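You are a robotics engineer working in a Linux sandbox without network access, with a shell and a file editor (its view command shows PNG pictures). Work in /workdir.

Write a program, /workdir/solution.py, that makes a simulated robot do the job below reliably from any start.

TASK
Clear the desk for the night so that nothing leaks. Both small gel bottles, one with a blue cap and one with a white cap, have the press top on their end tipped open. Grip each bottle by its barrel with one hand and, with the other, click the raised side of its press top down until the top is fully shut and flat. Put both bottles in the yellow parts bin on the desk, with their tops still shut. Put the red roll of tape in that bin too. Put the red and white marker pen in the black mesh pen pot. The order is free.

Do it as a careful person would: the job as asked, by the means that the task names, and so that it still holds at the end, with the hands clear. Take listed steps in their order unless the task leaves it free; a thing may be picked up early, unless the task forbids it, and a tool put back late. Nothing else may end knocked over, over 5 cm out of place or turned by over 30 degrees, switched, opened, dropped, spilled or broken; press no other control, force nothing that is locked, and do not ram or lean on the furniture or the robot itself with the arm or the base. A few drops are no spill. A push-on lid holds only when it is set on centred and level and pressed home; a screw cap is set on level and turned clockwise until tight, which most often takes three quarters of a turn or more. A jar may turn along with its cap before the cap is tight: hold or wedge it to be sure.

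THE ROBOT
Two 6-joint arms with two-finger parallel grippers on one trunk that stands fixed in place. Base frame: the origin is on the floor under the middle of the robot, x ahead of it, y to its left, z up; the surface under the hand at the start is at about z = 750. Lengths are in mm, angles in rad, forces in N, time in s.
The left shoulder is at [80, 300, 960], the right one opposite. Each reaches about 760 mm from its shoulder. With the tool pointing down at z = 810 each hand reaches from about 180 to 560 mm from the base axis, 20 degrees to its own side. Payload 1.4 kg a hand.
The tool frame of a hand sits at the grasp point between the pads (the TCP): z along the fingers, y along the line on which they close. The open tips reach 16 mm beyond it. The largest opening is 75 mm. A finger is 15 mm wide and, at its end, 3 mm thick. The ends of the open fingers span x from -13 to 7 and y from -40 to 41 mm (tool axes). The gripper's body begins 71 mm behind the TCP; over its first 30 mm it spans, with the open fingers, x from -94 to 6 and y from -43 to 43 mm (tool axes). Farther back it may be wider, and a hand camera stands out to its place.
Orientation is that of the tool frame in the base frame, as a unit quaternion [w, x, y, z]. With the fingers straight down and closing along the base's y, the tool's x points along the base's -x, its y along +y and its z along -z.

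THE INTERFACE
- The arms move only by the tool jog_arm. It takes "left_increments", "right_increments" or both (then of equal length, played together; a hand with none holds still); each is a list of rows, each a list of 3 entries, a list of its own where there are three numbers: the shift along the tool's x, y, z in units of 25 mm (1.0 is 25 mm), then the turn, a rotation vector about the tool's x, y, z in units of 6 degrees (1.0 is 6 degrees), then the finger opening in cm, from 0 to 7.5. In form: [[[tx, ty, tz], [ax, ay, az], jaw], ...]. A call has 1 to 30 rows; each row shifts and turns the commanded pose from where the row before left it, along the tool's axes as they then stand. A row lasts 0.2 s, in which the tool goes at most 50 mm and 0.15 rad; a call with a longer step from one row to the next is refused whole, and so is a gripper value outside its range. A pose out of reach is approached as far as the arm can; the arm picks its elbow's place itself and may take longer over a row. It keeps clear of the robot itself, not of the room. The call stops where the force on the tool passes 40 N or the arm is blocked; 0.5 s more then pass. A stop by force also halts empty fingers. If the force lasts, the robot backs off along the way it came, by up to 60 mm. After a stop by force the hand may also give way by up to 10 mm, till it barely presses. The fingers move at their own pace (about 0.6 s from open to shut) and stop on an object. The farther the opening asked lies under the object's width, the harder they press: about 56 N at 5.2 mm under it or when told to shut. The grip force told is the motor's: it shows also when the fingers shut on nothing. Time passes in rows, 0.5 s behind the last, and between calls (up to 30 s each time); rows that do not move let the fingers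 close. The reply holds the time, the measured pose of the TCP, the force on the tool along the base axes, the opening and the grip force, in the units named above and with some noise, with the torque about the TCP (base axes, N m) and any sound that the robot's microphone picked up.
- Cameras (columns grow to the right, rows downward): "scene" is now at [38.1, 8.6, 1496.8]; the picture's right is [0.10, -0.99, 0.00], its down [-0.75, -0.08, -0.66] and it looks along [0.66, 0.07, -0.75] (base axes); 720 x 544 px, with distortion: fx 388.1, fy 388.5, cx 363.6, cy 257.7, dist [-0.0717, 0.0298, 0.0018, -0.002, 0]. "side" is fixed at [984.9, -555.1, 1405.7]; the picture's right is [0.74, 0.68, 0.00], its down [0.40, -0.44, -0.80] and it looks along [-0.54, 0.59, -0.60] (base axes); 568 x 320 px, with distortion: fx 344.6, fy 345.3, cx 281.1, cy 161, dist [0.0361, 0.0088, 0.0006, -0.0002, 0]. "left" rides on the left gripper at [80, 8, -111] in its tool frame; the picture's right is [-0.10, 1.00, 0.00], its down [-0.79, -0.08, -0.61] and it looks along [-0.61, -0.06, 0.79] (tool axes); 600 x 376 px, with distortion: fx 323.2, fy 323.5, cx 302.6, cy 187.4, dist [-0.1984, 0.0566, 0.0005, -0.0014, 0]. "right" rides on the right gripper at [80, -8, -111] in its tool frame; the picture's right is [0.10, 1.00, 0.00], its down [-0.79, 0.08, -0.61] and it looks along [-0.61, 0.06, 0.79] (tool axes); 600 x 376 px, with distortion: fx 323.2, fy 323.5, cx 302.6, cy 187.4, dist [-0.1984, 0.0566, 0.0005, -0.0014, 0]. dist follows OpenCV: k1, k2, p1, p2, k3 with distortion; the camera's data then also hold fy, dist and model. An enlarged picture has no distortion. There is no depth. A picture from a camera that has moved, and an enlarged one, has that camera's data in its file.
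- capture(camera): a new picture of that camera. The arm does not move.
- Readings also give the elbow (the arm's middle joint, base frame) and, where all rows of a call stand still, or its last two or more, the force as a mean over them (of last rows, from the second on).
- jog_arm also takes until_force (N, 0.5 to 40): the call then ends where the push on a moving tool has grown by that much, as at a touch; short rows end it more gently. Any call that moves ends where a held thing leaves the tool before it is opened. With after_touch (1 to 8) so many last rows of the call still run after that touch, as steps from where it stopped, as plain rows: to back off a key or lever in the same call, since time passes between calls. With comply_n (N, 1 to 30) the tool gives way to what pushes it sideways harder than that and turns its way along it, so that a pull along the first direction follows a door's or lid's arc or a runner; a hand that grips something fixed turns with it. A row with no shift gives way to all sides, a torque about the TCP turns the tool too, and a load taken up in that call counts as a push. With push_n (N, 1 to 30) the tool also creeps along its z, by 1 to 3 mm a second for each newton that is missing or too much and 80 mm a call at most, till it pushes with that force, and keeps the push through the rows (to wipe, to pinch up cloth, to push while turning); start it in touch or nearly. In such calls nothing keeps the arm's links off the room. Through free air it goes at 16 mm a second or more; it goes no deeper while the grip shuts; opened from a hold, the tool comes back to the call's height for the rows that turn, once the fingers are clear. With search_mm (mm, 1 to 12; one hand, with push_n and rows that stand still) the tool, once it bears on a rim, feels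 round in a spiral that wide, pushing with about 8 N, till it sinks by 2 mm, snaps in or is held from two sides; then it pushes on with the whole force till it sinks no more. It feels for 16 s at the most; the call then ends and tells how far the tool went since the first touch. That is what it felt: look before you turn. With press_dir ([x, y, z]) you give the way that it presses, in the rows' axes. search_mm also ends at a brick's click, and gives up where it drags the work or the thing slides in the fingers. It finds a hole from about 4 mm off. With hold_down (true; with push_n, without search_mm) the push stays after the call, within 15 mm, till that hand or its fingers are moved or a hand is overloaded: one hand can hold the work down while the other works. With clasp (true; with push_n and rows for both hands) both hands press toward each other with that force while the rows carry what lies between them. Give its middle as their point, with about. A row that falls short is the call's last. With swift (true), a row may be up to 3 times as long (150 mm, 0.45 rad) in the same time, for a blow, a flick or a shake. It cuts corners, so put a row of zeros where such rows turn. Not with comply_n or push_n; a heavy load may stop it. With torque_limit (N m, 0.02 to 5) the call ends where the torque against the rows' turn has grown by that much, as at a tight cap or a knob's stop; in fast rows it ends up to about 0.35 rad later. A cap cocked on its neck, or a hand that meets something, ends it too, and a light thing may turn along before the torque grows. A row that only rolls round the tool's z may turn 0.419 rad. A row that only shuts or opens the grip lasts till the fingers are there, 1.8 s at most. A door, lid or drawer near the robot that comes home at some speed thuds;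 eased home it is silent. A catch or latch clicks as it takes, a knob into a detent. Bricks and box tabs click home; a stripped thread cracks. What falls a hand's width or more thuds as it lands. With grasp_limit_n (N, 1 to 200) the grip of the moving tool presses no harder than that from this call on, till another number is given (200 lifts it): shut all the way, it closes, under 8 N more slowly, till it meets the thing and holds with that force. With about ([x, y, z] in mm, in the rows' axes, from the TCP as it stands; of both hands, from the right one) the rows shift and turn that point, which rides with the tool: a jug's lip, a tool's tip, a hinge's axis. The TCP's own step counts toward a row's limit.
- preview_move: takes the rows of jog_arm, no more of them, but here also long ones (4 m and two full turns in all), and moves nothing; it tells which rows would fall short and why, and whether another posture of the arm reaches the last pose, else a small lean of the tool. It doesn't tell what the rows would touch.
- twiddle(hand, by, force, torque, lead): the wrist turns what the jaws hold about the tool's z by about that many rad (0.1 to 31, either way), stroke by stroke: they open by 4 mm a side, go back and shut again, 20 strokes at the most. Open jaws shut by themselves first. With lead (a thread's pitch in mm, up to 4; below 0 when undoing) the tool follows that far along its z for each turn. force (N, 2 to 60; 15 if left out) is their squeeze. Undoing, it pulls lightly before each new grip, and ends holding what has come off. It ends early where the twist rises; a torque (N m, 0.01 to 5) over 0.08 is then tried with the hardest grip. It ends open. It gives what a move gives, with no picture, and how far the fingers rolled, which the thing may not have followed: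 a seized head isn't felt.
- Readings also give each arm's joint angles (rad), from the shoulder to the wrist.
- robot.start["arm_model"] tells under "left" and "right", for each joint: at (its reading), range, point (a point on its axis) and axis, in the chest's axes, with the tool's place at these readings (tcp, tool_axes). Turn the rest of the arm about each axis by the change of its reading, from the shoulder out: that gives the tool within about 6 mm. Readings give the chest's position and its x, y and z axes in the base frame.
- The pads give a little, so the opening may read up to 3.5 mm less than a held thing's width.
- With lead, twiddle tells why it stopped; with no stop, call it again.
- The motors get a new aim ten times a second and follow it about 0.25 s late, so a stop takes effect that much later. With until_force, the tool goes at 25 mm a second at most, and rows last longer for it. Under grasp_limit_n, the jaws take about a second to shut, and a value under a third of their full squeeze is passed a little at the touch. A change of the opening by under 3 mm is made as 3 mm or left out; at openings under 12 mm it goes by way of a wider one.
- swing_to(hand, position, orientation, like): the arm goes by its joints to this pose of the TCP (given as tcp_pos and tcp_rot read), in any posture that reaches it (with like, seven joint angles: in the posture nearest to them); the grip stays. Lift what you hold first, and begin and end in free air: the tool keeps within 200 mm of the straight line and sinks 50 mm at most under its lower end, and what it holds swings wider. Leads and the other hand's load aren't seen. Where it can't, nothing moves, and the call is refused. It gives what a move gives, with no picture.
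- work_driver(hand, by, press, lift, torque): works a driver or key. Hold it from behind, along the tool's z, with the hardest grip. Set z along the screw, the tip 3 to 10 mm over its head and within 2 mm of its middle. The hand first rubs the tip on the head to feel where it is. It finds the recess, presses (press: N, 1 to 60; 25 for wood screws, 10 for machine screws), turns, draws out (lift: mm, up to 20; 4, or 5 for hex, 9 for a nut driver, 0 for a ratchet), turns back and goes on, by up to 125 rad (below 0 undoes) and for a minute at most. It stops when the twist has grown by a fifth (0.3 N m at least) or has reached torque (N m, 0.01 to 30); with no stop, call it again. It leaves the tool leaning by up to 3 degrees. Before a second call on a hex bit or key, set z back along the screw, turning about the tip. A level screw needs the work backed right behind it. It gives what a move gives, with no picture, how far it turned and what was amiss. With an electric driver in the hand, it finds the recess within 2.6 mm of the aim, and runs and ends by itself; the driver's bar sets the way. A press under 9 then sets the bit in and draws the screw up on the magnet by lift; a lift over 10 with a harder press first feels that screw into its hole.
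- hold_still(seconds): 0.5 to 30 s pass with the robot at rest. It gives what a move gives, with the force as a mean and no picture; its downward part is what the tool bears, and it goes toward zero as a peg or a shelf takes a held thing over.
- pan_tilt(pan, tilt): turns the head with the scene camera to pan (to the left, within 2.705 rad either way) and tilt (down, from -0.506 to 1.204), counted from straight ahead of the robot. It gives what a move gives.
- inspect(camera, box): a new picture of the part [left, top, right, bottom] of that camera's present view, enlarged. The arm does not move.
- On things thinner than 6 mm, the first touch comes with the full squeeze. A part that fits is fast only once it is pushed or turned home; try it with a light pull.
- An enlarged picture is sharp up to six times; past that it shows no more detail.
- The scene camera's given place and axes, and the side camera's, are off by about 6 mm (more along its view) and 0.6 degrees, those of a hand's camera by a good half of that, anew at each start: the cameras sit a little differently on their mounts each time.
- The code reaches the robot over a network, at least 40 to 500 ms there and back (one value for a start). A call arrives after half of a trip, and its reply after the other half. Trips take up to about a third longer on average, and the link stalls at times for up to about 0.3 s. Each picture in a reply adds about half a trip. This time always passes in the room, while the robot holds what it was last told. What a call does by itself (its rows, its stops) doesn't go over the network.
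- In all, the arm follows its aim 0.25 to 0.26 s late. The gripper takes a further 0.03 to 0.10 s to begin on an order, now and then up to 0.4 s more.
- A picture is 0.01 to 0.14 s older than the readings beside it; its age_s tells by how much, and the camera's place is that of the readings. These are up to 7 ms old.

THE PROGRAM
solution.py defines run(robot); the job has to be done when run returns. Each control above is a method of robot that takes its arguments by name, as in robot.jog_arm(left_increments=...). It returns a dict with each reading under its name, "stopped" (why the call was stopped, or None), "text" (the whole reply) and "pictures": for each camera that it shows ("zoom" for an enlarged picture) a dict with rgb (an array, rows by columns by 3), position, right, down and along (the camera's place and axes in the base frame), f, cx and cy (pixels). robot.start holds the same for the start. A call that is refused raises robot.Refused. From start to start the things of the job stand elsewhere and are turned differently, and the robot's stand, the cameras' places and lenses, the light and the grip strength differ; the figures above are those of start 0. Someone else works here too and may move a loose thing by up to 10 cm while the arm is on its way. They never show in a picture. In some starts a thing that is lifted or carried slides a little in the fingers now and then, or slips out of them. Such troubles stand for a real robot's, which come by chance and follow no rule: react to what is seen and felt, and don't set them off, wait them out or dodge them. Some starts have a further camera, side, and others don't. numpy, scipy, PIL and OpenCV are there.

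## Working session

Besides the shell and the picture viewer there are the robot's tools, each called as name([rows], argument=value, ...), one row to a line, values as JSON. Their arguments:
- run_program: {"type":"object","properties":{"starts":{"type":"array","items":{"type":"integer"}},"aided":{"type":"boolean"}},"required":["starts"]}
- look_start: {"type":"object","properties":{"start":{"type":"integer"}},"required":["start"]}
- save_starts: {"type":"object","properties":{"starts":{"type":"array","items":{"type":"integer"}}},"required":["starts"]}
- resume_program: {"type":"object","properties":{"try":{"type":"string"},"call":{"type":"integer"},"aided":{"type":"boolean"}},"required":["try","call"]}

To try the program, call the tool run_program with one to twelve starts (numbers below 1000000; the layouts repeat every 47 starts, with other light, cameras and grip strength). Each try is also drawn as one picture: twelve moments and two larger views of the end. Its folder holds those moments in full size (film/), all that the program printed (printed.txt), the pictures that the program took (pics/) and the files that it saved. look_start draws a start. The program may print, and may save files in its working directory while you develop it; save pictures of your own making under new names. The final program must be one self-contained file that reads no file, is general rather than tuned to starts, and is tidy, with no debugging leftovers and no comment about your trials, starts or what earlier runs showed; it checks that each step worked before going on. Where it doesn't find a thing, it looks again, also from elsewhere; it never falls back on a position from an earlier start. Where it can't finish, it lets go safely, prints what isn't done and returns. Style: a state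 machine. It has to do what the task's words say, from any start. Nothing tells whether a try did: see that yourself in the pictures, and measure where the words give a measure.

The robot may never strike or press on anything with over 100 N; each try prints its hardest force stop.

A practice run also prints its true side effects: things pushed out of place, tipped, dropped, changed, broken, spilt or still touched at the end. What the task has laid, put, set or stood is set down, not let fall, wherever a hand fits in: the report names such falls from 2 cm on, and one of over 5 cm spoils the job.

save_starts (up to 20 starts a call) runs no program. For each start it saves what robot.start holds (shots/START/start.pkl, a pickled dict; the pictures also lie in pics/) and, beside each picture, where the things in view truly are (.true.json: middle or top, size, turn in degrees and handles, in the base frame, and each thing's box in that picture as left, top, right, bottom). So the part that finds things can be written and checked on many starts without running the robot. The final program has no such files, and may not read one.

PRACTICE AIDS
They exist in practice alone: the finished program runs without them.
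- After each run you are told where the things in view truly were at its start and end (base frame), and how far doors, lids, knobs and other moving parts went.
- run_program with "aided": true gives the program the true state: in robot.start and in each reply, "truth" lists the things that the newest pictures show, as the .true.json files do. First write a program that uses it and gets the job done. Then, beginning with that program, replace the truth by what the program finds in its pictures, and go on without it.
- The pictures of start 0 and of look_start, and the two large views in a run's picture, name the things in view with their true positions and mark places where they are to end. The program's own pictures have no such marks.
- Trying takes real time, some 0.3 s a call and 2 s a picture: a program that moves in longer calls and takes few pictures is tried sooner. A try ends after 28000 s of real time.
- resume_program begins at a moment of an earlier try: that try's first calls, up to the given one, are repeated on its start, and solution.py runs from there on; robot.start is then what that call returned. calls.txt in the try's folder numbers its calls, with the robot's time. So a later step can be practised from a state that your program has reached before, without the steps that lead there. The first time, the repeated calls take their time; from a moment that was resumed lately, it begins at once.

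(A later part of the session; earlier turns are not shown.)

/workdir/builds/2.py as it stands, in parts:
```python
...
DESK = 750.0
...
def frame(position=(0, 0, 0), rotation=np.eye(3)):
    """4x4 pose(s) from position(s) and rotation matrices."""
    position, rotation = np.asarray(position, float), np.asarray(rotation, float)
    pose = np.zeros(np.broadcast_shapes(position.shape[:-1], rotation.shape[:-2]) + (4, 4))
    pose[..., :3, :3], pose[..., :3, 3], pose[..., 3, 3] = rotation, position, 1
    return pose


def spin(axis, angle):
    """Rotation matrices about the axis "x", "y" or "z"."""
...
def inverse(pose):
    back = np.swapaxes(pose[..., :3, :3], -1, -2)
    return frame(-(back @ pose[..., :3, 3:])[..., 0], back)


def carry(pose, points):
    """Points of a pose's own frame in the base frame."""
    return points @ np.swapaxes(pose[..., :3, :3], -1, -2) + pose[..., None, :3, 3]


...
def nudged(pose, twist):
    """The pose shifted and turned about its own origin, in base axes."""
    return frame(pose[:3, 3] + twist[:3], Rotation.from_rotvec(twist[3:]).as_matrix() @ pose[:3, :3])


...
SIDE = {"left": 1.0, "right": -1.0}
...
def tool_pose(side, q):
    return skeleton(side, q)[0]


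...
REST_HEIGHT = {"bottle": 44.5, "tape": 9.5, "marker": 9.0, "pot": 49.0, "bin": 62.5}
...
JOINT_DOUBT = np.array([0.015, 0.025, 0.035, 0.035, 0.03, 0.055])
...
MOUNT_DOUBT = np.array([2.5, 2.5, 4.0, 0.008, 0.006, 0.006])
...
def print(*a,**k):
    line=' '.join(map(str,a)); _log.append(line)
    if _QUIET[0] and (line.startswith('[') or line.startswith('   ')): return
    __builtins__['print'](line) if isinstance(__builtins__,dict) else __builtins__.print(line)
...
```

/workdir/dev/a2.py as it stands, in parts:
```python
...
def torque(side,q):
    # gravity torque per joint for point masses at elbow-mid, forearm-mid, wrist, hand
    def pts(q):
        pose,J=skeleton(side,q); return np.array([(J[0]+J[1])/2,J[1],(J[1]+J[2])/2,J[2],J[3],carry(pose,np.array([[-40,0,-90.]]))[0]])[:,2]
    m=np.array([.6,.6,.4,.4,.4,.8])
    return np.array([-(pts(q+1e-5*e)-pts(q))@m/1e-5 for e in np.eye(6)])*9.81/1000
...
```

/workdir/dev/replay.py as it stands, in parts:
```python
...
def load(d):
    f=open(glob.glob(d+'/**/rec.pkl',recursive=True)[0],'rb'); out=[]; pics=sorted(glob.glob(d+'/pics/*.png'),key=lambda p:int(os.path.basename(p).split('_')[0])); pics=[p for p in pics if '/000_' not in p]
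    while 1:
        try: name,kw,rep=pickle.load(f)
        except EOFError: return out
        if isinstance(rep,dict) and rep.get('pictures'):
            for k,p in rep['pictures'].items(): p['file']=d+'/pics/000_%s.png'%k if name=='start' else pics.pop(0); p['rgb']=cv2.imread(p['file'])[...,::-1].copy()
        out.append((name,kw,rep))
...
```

```bash
cd /workdir && cat > dev/a7.py <<'EOF'
exec(open('/workdir/dev/lib.py').read())
out=pickle.load(open('runs/020_start1/out.pkl','rb'))
for j in range(5):
    R=[o for o in out if o[1:3]==('sweep',j)]
    for k in sorted({j,2}): print('sweep',j+1,'J',k+1,[round(1000*(o[4][k]-o[3][k])) for o in R])
for t in('swing','jog','jogstill','still'):
    for k in range(6): print(t,'J',k+1,[round(1000*(o[4][k]-o[3][k])) for o in out if o[1]==t])
EOF
python3 dev/a7.py
```

```text
sweep 1 J 1 [0, -2, -3, -3, -5, -4, -2, -4, -4, 0, 1, 3, 4, 2, 4, 3, 3, 3, 4, 4, 6, 2, 3, 5, 3, 1, -2, -3, -3, -3, -3, -2, -2]
sweep 1 J 3 [-3, -3, 0, 2, 2, 0, 0, 0, 0, 0, 0, 0, 0, 0, 0, 2, 2, 2, 2, 2, 0, -1, -1, -1, -1, -1, -1, -1, -1, -1, -1, -1, -3]
sweep 2 J 2 [0, -4, -9, -14, -15, -15, -16, -14, -14, -11, -4, 1, 6, 11, 16, 19, 19, 19, 15, 20, 20, 23, 19, 16, 21, 17, 9, 4, -1, -4, -9, -14, -12]
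sweep 2 J 3 [-3, 0, 2, 2, 2, 2, 4, 4, 5, 0, 2, -5, 4, 4, 2, 2, 2, -1, 4, 5, 2, 0, -1, 0, 0, -1, 0, 0, 4, 4, 5, 5, 4]
sweep 3 J 3 [4, 4, 1, -1, 1, -4, -5, 2, 2, 5, 2, -4, 1, 6, 6, 9, 2, 2, 0, 1, 1, 1, 1, -3, 2, 0, -3, 8, -4, 0, 0, -3, 2]
sweep 4 J 3 [2, 0, 4, 7, 4, 2, 2, 2, 4, 2, 2, -5, -7, -5, -5, -3, 0, 2, 4, 4, -3, -5, -5, 0, 4, 2, 0, 2, 0, 2, 0, 0, 0]
sweep 4 J 4 [2, -3, -1, -8, 1, -4, 0, -5, 4, 4, 7, 12, 6, 11, 6, 9, 0, -2, 2, 5, 10, 4, 11, 2, -5, 4, -1, 3, -1, 3, -2, -2, -5]
sweep 5 J 3 [0, 2, 4, 4, 4, 4, 4, 4, 4, 4, 4, 4, 4, 4, 4, 5, 5, 5, 5, 5, 5, 5, 5, 5, 5, 5, 5, 5, 5, 5, 5, 5, 5]
sweep 5 J 5 [0, -5, 1, -4, 1, -5, 0, -7, -5, -1, 5, -2, 5, -1, 6, 4, 9, 7, 7, 5, 10, 8, 8, 8, 6, 2, -3, -2, 0, -7, -2, -7, -5]
swing J 1 [-3, 4, -5, 4, -5, 4, -5, 4, -5, 4, -5, 4, -5, 2, -5, 2, -5, 4, -6, 4, -5, 4, -5, 4]
swing J 2 [0, -2, 0, -2, 0, -2, 0, -2, 0, -2, 0, -2, 0, -2, 0, -2, 0, -2, 0, -2, 0, -2, 0, -2]
swing J 3 [4, 7, 4, 7, 4, 7, 4, 7, 4, 7, 5, 7, 5, 5, 4, 7, 4, 5, 4, 5, 4, 5, 4, 5]
swing J 4 [-5, -7, -5, -7, -5, -7, -5, -7, -5, -7, -5, -7, -5, -7, -5, -7, -5, -7, -5, -7, -5, -7, -5, -7]
swing J 5 [-3, -5, -1, -3, -1, -3, -1, -3, 0, -3, -1, -3, 0, -3, -1, -3, 0, -3, -1, -3, 0, -3, 0, -3]
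swing J 6 [2, -1, 2, 0, 2, 0, 2, 0, 2, 0, 2, 0, 2, 0, 2, 0, 2, 0, 2, 0, 2, 0, 2, 0]
jog J 1 [-5, 2, -6, 2, -6, 2, -6, 0, -6, 4, -3, 6, -5, 4, -5, 2, -5, 4, -6, 6, -6, 6, -8, 6]
jog J 2 [0, -2, -2, -4, 0, -2, 1, 0, 0, -2, 0, -2, -2, -4, -2, -2, -2, -2, 0, -2, -2, -2, 0, -2]
jog J 3 [5, 5, -3, -3, -7, -3, 19, 23, 26, 28, 21, 16, 12, 14, 12, 2, -1, 0, 12, 7, 2, 4, 5, 12]
jog J 4 [-5, -5, 2, 2, 4, 2, -7, -5, -10, -14, -3, -5, -5, -7, -7, -1, 0, -1, -8, 2, 5, -8, -7, -7]
jog J 5 [-3, -3, -3, -3, -3, -3, -3, -6, -3, -3, -1, -5, -1, -5, -3, -3, -1, -3, -1, -1, 0, -1, 0, -1]
jog J 6 [2, 0, 2, 0, 2, 0, 2, -1, 2, 0, 4, 0, 4, 2, 2, 2, 4, 2, 4, 2, 2, 0, 2, 2]
jogstill J 1 [-5, 2, -10, 6, -5, 4, -3, 6, -3, 9, -1, 9, 1, 7, -5, 6, -3, 4, -6, 2, -5, 4, -6, 2]
jogstill J 2 [-2, -2, 0, -2, 0, -2, 0, -2, 0, -2, 0, -2, 0, 0, 0, -2, -2, 1, 3, 1, 3, 1, 3, 1]
jogstill J 3 [-1, 0, -1, 2, 5, 11, 5, 2, -7, -5, -8, -5, -5, 11, 9, -10, -14, -22, -10, -1, -14, 0, 4, 4]
jogstill J 4 [5, 5, 0, -1, -5, -5, -1, 2, 5, 0, 2, 2, 4, -3, -5, 7, 9, 14, 12, 2, 11, 2, 4, 0]
jogstill J 5 [-1, -1, -1, -1, -1, -1, 0, -1, 0, 0, 0, 0, 2, 0, 2, 0, 0, 0, 0, -1, 0, -1, 0, -1]
jogstill J 6 [2, 0, 2, 2, 2, 0, 2, 0, 2, 2, 2, 2, 4, 2, 4, 2, 4, 2, 4, 0, 2, 0, 2, 0]
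still J 1 [-6, -6, -6, -6, -6, -4, -4, -4, -4, -4, -4, -4, -4, -4, -4]
still J 2 [3, 3, 3, 3, 3, 3, 3, 3, 3, 3, 3, 3, 3, 3, 3]
still J 3 [2, 2, 2, 2, 2, 2, 2, 2, 2, 2, 2, 2, 2, 2, 2]
still J 4 [0, 0, 0, 0, 0, 0, 0, 0, 0, 0, 0, 0, 0, 0, 0]
still J 5 [-1, -1, -1, -1, -1, -1, -1, -1, -1, -1, -1, -1, -1, -1, -1]
still J 6 [2, 2, 2, 2, 2, 2, 2, 2, 2, 2, 2, 2, 2, 2, 2]
```

```bash
cd /workdir
cat > dev/a8.py <<'EOF'
exec(open('/workdir/dev/lib.py').read())
exec(open('/workdir/dev/a2.py').read().split('\n',1)[1].split('for d in')[0])
from scipy.optimize import least_squares
np.set_printoptions(precision=1)
for d in sys.argv[1:]:
    moves,pics=pickle.load(open(d+'/an.pkl','rb'))
    for side in SIDE:
        obs=[]
        for p in pics:
            if p['camera']!=side: continue
            M=[m for m in moves if m['side']==side and m['n']<=p['n']]
            way=np.zeros(6)
            for m in M:
                seq=np.vstack([m['r0'],m['read']]); dq=m['read']-m['r0']; last=m['aims'][-1]-(m['aims'][-2] if len(m['aims'])>1 else m['a0'])
                way=np.where(np.abs(dq)>.003,np.where(np.abs(last)>.002,np.sign(last),np.sign(dq)),way)
            if p['state']=='survey': way*=0
            T=torque(side,p['joints'])
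            for k,f in p['fits'].items():
                if k=='fingers' or f['q']<.6 or f['share']<.3 or f['inside'] or not f['true']: continue
                kind=k.split()[-1]
                if abs(f['true']['centre'][2]-DESK-REST_HEIGHT[kind])>2: continue
                true=frame(f['true']['centre'][:2]+[DESK+REST_HEIGHT[kind]],spin('z',rad(f['true']['yaw'])))
                rel=inverse(f['cam'])@f['pose']
                N=f['noise'][:3,:3]+np.eye(3)*.1
                obs.append((p,T,way,rel[:3,3],true[:3,3],np.linalg.inv(np.linalg.cholesky(N)),k))
        def res(x,use,raw=False):
            x=x*use; out=[]; cams={}
            for p,T,way,rel,true,W,k in obs:
                if id(p) not in cams:
                    q=p['joints']+x[:6]+x[12:18]*T+x[18:24]*way+x[24:30]*np.tanh(T/.05)+x[30:36]*(p['joints']-Q0)
                    cams[id(p)]=nudged(tool_pose(side,q),np.r_[x[36:39],0,0,0])@inverse(tool_pose(side,p['joints']))@p['read']@nudged(np.eye(4),x[6:12])
                e=carry(cams[id(p)],rel[None])[0]-true
                out.append(e if raw else W@e)
            return np.array(out) if raw else np.r_[np.concatenate(out),x/S]
        Q0=np.mean([o[0]['joints'] for o in obs],0)
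        S=np.r_[JOINT_DOUBT*2,MOUNT_DOUBT,[.004,.004,.004,.03,.03,.03],[.01]*12,[.02]*6,[4.]*3]
        def mask(*ks):
            u=np.zeros(39); u[:12]=1
            for k in ks: u[k:k+6]=1
            return u
        for name,use in (('const',mask()),('+grav',mask(12)),('+backlash',mask(18)),('+gplay',mask(24)),('+gain',mask(30)),('+base',mask(36)),('all',mask(12,18,24,30,36))):
            r=least_squares(res,np.zeros(39),x_scale=S,args=(use,),loss='soft_l1'); x=r.x*use
            extra=' '.join(str(x[k:k+6]*(1000 if k<36 else 1)) for k in (12,18,24,30,36) if use[k]) if name!='all' else ''
            print(d[-7:],side[0],len(obs),'%-9s cost %.0f'%(name,r.cost),'off',x[:6]*1000,extra,'mount',x[6:9] if name in('const','all') else '')
EOF
OMP_NUM_THREADS=1 python3 dev/a8.py runs/018_start12 > /tmp/a & OMP_NUM_THREADS=1 python3 dev/a8.py runs/018_start1 > /tmp/b; wait; cat /tmp/a /tmp/b
```

```text
start12 l 45 const     cost 29 off [-7.5 11.3 -9.6 13.   2.6 74.4]  mount [0.1 2.8 0.5]
start12 l 45 +grav     cost 27 off [-7.8  1.1 -5.5 12.2  2.3 75.3] [ 0.   0.6 -0.5  6.9  8.4  0.3] mount 
start12 l 45 +backlash cost 21 off [-5.7 11.4 -6.4  8.   2.5 74.8] [-2.2  0.   0.6  0.7 -0.6 -1.4] mount 
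start12 l 45 +gplay    cost 28 off [-7.2 11.4 -9.6  9.   2.9 74.1] [-0.   0.4 -0.2  3.6 -0.6  0.3] mount 
start12 l 45 +gain     cost 27 off [-7.  10.3 -6.7 11.1  3.1 75.6] [-3.  -1.7 -3.6 -4.4 -1.9 -1.1] mount 
start12 l 45 +base     cost 27 off [-2.6 10.3 -6.6 12.   1.9 77.2] [2.4 2.  0.5] mount 
start12 l 45 all       cost 14 off [-1.1  6.3  7.3  2.4  1.7 78.7]  mount [-0.7  2.2  1.6]
start12 r 15 const     cost 6 off [-14.8  -1.7   6.1   1.  -32.9 -25.3]  mount [-3.1  2.8  3.4]
start12 r 15 +grav     cost 5 off [-15.2  -8.6   8.6  -0.6 -34.2 -24.5] [ 0.   0.8 -0.3 -3.4 -7.   0.1] mount 
start12 r 15 +backlash cost 4 off [-13.6  -0.3   0.8   1.2 -32.3 -27. ] [-1.2 -0.4 -4.5  0.5  1.2  0.5] mount 
start12 r 15 +gplay    cost 5 off [-13.4  -2.    8.5  -4.3 -30.9 -26. ] [ 0.  -0.1  0.2  2.3 -1.6  0.1] mount 
start12 r 15 +gain     cost 4 off [-15.7  -3.4  11.1  -3.4 -34.1 -26.7] [ 5.9  3.4 -2.7  1.1  1.8 -4.9] mount 
start12 r 15 +base     cost 5 off [-13.4   2.9   2.   -0.4 -34.8 -25. ] [-0.4 -1.9  1.3] mount 
start12 r 15 all       cost 4 off [-13.1  -4.5  16.8  -4.5 -33.2 -25.2]  mount [-3.   2.   3.9]
_start1 l 49 const     cost 59 off [-23.2   3.    2.8  -9.3 -46.8  20.1]  mount [-1.1  2.2 -5. ]
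_start1 l 49 +grav     cost 46 off [-23.  -28.6  12.8 -21.  -44.7  20.6] [-0.   2.1  2.2  3.6 18.2 -3.5] mount 
_start1 l 49 +backlash cost 49 off [-21.8   1.2   7.  -14.2 -45.1  19.6] [-1.8  0.6 -1.3  0.9 -2.7  4.7] mount 
_start1 l 49 +gplay    cost 58 off [-23.    0.6   3.   -8.2 -46.6  20.2] [-0.   0.   0.1  1.1  1.4 -6.5] mount 
_start1 l 49 +gain     cost 44 off [-23.2 -10.4  22.2 -22.5 -45.8  21.4] [ 7.1  0.1 -6.3 -1.7 -0.3  3.1] mount 
_start1 l 49 +base     cost 32 off [-13.8   6.1  -6.  -13.2 -48.6  24.4] [-4.2  6.1  0.5] mount 
_start1 l 49 all       cost 21 off [-11.1 -14.8   7.7 -24.8 -46.7  25.6]  mount [ 0.5  1.5 -1.6]
_start1 r 24 const     cost 33 off [-26.6  40.  -78.8 130.4 -10.9 -23.5]  mount [ 0.8 -2.1  7.2]
_start1 r 24 +grav     cost 30 off [-26.7  23.7 -42.7 101.  -13.7 -26.7] [ -0.    0.8  -2.1   8.2 -18.3  -0.4] mount 
_start1 r 24 +backlash cost 22 off [-30.2  45.6 -71.1 107.5 -16.1 -31.7] [ 3.5  5.1  5.5  4.6 11.2  2.8] mount 
_start1 r 24 +gplay    cost 30 off [-26.4  38.6 -61.5 107.  -14.8 -26.5] [-0.   1.2 -0.9  1.  -7.7 -5.3] mount 
_start1 r 24 +gain     cost 27 off [-27.9  50.4 -75.  108.2 -15.3 -24.6] [-8.3 13.9 14.7  2.4 12.7 -3.1] mount 
_start1 r 24 +base     cost 16 off [ -5.1  25.7 -16.7  83.6  -6.5 -14.8] [14.8 -2.7  5.5] mount 
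_start1 r 24 all       cost 10 off [-14.3  26.9 -31.1  89.3 -12.2 -22.6]  mount [ 0.7 -0.3  1. ]
```

```bash
cd /workdir; ls; wc src/*.py; cat mk.sh
```

```text
__pycache__
builds
dev
mk.sh
pics
runs
shots
solution.py
src
start0
view
  151   767  5577 src/a_kin.py
  144   680  6318 src/b_arm.py
  122   924  6002 src/c_shapes.py
  262  1721 13716 src/d_vision.py
  284  1661 14875 src/e_world.py
  431  2831 22542 src/f_plan.py
  203  1092  9789 src/g_job.py
  378  1714 17295 src/h_run.py
 1975 11390 96114 total
#!/bin/bash
# mk.sh [final]: build solution.py (with dev hook unless 'final'); keep a copy in builds/
cd /workdir; mkdir -p builds
if [ "$1" = final ]; then cat src/*.py > solution.py; else cat src/*.py dev/hook.py > solution.py; fi
n=$(ls builds | wc -l); cp solution.py builds/$n.py; python3 -m py_compile solution.py && echo built builds/$n.py
```

```bash
cd /workdir; cat src/a_kin.py src/b_arm.py
```

```text
import copy
import math
from collections import namedtuple
from itertools import combinations

import cv2
import numpy as np
from scipy.linalg import block_diag
from scipy.ndimage import map_coordinates
from scipy.spatial import cKDTree
from scipy.spatial.distance import cdist
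from scipy.spatial.transform import Rotation

DESK = 750.0
UP = np.array([0.0, 0.0, 1.0])


class Trouble(Exception):
    """A step did not work out; the state machine decides what to do next."""


# ---------------------------------------------------------------- geometry

def unit(v):
    v = np.asarray(v, float)
    return v / (np.linalg.norm(v, axis=-1, keepdims=True) + 1e-12)


def wrap(angle):
    return (angle + np.pi) % (2 * np.pi) - np.pi


def frame(position=(0, 0, 0), rotation=np.eye(3)):
    """4x4 pose(s) from position(s) and rotation matrices."""
    position, rotation = np.asarray(position, float), np.asarray(rotation, float)
    pose = np.zeros(np.broadcast_shapes(position.shape[:-1], rotation.shape[:-2]) + (4, 4))
    pose[..., :3, :3], pose[..., :3, 3], pose[..., 3, 3] = rotation, position, 1
    return pose


def spin(axis, angle):
    """Rotation matrices about the axis "x", "y" or "z"."""
    angle = np.asarray(angle, float)
    i, j, k = {"x": (0, 1, 2), "y": (1, 2, 0), "z": (2, 0, 1)}[axis]
    matrix = np.zeros(angle.shape + (3, 3))
    matrix[..., i, i] = 1
    matrix[..., j, j] = matrix[..., k, k] = np.cos(angle)
    matrix[..., k, j], matrix[..., j, k] = np.sin(angle), -np.sin(angle)
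    return matrix


def pointing(heading, pitch, roll=0.0):
    """Tool axes: down, raised by pitch toward heading, then rolled."""
    return spin("z", heading) @ spin("y", np.pi - np.asarray(pitch)) @ spin("z", roll)


def inverse(pose):
    back = np.swapaxes(pose[..., :3, :3], -1, -2)
    return frame(-(back @ pose[..., :3, 3:])[..., 0], back)


def carry(pose, points):
    """Points of a pose's own frame in the base frame."""
    return points @ np.swapaxes(pose[..., :3, :3], -1, -2) + pose[..., None, :3, 3]


def shifted(pose, shift):
    return frame(pose[..., :3, 3] + shift, pose[..., :3, :3])


def nudged(pose, twist):
    """The pose shifted and turned about its own origin, in base axes."""
    return frame(pose[:3, 3] + twist[:3], Rotation.from_rotvec(twist[3:]).as_matrix() @ pose[:3, :3])


def twist_between(a, b):
    return np.r_[b[:3, 3] - a[:3, 3], Rotation.from_matrix(b[:3, :3] @ a[:3, :3].T).as_rotvec()]


def yaw_of(pose):
    return np.arctan2(pose[..., 1, 0], pose[..., 0, 0])


# -------------------------------------------------------------- kinematics

SIDE = {"left": 1.0, "right": -1.0}
UPPER_ARM, FOREARM, WRIST, HAND, HAND_OFFSET, ELBOW_BEND = 264.0, 252.3, 74.0, 166.3, 44.1, 0.24
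JOINT_STOPS = np.array([[-1.7, 1.7], [-1.5, 2.03], [0.38, 3.0],
                        [-1.52, 1.52], [0.25, 2.89], [-2.04, 2.04]])
JOINT_RANGE = JOINT_STOPS + np.outer([0.05, 0.05, 0.09, 0.04, 0.05, 0.05], [1, -1])


def shoulder(side):
    return np.array([60.0, 300.0 * SIDE[side], 960.0])


def joints_for(side, pose):
    """Joint angles for tool pose(s); out of reach, the elbow comes out overstretched."""
    s = SIDE[side]
    x, y, z = pose[..., :3, 0], pose[..., :3, 1], pose[..., :3, 2]
    d = pose[..., :3, 3] - HAND * z - HAND_OFFSET * x - shoulder(side)
    heading = np.arctan2(d[..., 1], d[..., 0])
    out = np.stack([np.cos(heading), np.sin(heading), 0 * heading], -1)
    across = np.cross(UP, out)
    slope = np.arctan2((z * out).sum(-1), z[..., 2])
    slope = np.where(slope < -1.0, slope + 2 * np.pi, slope)
    r = np.hypot(d[..., 0], d[..., 1]) - 20 - WRIST * np.sin(slope)
    h = d[..., 2] - WRIST * np.cos(slope)
    stretch = (r * r + h * h - UPPER_ARM ** 2 - FOREARM ** 2) / (2 * UPPER_ARM * FOREARM)
    bend = np.arccos(np.clip(stretch, -1, 1)) - 2 * np.maximum(stretch - 1, 0)
    lift = np.arctan2(r, h) - np.arctan2(FOREARM * np.sin(bend), UPPER_ARM + FOREARM * np.cos(bend))
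    below = out * np.cos(slope)[..., None] - UP * np.sin(slope)[..., None]
    return np.stack([-s * heading, lift, bend + ELBOW_BEND, slope - lift - bend - ELBOW_BEND,
                     np.pi / 2 + s * np.arcsin(np.clip((z * across).sum(-1), -1, 1)),
                     s * np.arctan2((y * below).sum(-1), (x * below).sum(-1))], -1)


def skeleton(side, q):
    """Tool pose(s), and shoulder, elbow, wrist, hand pivot and wrist motor."""
    s = SIDE[side]
    q = np.moveaxis(np.asarray(q, float), -1, 0)[..., None]
    out = np.concatenate([np.cos(q[0]), -s * np.sin(q[0]), 0 * q[0]], -1)

    def way(angle):
        return out * np.sin(angle) + UP * np.cos(angle)

    top = shoulder(side) + 20 * out
    elbow = top + UPPER_ARM * way(q[1])
    wrist = elbow + FOREARM * way(q[1] + q[2] - ELBOW_BEND)
    slope = q[1] + q[2] + q[3]
    pivot = wrist + WRIST * way(slope)
    z = way(slope) * np.sin(q[4]) - s * np.cross(UP, out) * np.cos(q[4])
    below = way(slope + np.pi / 2)
    x = below * np.cos(q[5]) - s * np.cross(z, below) * np.sin(q[5])
    pose = frame(pivot + HAND * z + HAND_OFFSET * x, np.stack([x, np.cross(z, x), z], -1))
    return pose, np.stack([top, elbow, wrist, pivot, pivot - 55 * below], -2)


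def tool_pose(side, q):
    return skeleton(side, q)[0]


def jacobian(side, q):
    here = tool_pose(side, q)
    return np.stack([twist_between(here, there) for there in tool_pose(side, q + 1e-5 * np.eye(6))], 1) / 1e-5


def joint_room(q):
    """How far the joints are inside their working range (negative: outside)."""
    return np.minimum(q - JOINT_RANGE[:, 0], JOINT_RANGE[:, 1] - q).min(-1)


# --------------------------------------------------------------- arm motion

STICTION = np.array([0.004, 0.012, 0.012, 0.007, 0.006, 0.004])
MOST_STICTION = np.array([0.009, 0.028, 0.028, 0.018, 0.013, 0.009])
STIFFNESS = np.array([200.0, 200.0, 200.0, 40.0, 40.0, 40.0]) * 1000
PRESS_LOADS = (7.0, 12.0, 17.0, 23.0, 30.0, 38.0, 47.0)


class Arm:
    """One arm, steered in true joint angles (readings plus calibrated offsets)."""

    def __init__(self, robot, side, offsets):
        self.robot, self.side, self.offsets = robot, side, offsets
        self.take(robot.start)
        self.jaw = self.width
        self.aim = self.read.copy()
        self.sag = np.zeros(6)
        self.start_posture = self.q
        self.mount = inverse(self.pose) @ View(robot.start["pictures"][side], side).read

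    def take(self, reply):
        self.reply = reply
        self.read = np.delete(np.array(reply[self.side + "_joint angles"], float), 2)
        self.width = reply[self.side + "_grip_width"]

    @property
    def q(self):
        return self.read + self.offsets

    @property
    def pose(self):
        return tool_pose(self.side, self.q)

    def resync(self):
        """Give the controller an absolute aim, so that relative rows start from a known pose."""
        aim = np.clip(self.read + self.sag, *JOINT_STOPS.T)
        pose = tool_pose(self.side, aim)
        x, y, z, w = Rotation.from_matrix(pose[:3, :3]).as_quat().tolist()
        try:
            self.take(self.robot.swing_to(hand=self.side, position=pose[:3, 3].tolist(),
                                          orientation=[w, x, y, z], like=np.insert(aim, 2, 0).tolist()))
        except self.robot.Refused:
            pass
        self.aim = aim

    def rows(self, aims):
        """jog_arm rows through the aims, and the aim that each row ends at."""
        rows, ends, last = [], [], self.aim
        for aim in aims:
            for count in range(1, 200):
                steps = np.linspace(last, aim, count + 1)
                poses = tool_pose(self.side, steps)
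                moves = inverse(poses[:-1]) @ poses[1:]
                turns = Rotation.from_matrix(moves[:, :3, :3]).as_rotvec()
                if np.linalg.norm(moves[:, :3, 3], axis=1).max() < 48 and np.linalg.norm(turns, axis=1).max() < 0.145:
                    break
            rows += [[(move[:3, 3] / 25).tolist(), (np.degrees(turn) / 6).tolist(), self.jaw / 10]
                     for move, turn in zip(moves, turns)]
            ends += list(steps[1:])
            last = aim
        return rows, ends

    def send(self, aims, **options):
        """Run the aims; returns what the robot said."""
        rows, ends = self.rows(aims)
        said = ""
        for i in range(0, len(rows), 30):
            self.take(self.robot.jog_arm(**{self.side + "_increments": rows[i:i + 30]}, **options))
            self.aim = ends[min(i + 30, len(rows)) - 1]
            said += self.reply["text"]
            if self.reply["stopped"] or "out of reach" in self.reply["text"]:
                why = self.reply["stopped"] or "out of reach"
                self.resync()
                raise Trouble(f"the {self.side} arm was stopped: {why}")
        return said

    def lead(self, path):
        """Aims for a path, leading each joint by the friction that it will trail by."""
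        aims, last = [], self.q
        lag = np.clip(self.aim - self.read - self.sag, -MOST_STICTION, MOST_STICTION)
        for q in path:
            way = np.sign(q - last)
            pulled = way * np.maximum(STICTION, lag * way)
            lag = lag + np.clip(np.abs(q - last) / 0.002, 0, 1) * (pulled - lag)
            aims.append(np.clip(q - self.offsets + self.sag + lag, *JOINT_STOPS.T))
            last = q
        return aims

    def follow(self, path):
        """Move through free air."""
        self.send(self.lead(path))
        lag = self.aim - self.read - self.sag
        self.sag += lag - np.clip(lag, -MOST_STICTION, MOST_STICTION)

    def line(self, goals, step=25.0):
        """Joint path of straight moves of the tool through one pose or several."""
        poses = [self.pose]
        for goal in np.reshape(goals, (-1, 4, 4)):
            start = poses[-1]
            span = twist_between(start, goal)
            count = 1 + int(max(np.linalg.norm(span[:3]), 300 * np.linalg.norm(span[3:])) / step)
            poses += [nudged(start, span * (i + 1) / count) for i in range(count)]
        return joints_for(self.side, np.array(poses[1:]))

    def miss(self, goal):
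        span = twist_between(self.pose, goal)
        return max(np.linalg.norm(span[:3]), 80 * np.linalg.norm(span[3:]))

    def glide(self, goal, within=2.0, step=25.0):
        """Go straight to a pose and close in on it; returns the miss that is left."""
        self.follow(self.line(goal, step))
        for _ in range(4):
            if self.miss(goal) <= within:
                break
            self.follow([joints_for(self.side, goal)])
        return self.miss(goal)

    def ease(self, goal, within=1.5):
        """Go straight to a pose at which the hand may touch something, without building up force."""
        self.send(self.lead(self.line(goal, 8)))
        if self.miss(goal) > within:
            self.send(self.lead([joints_for(self.side, goal)]))
        return self.miss(goal)

    def press_until_click(self):
        """Push straight down, harder and harder, by loading the joints; tells whether it clicked."""
        start, height, said = self.aim, self.pose[2, 3], ""
        push = jacobian(self.side, self.q)[:3].T @ -UP / STIFFNESS
        for load in PRESS_LOADS:
            said = self.send([start + push * (load - 2), start + push * load, start + push * load])
            if "click" in said or self.pose[2, 3] < height - 14 or self.reply[self.side + "_force"][2] > 18:
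                break
        self.send([start])
        return "click" in said

    def fingers(self, opening, squeeze=200.0):
        """Open or shut the fingers; a call that ends early is repeated."""
        self.jaw = opening
        for _ in range(3):
            rows = self.rows([self.aim] * 2)[0]
            self.take(self.robot.jog_arm(**{self.side + "_increments": rows}, grasp_limit_n=squeeze))
            if not self.reply["stopped"]:
                break
```

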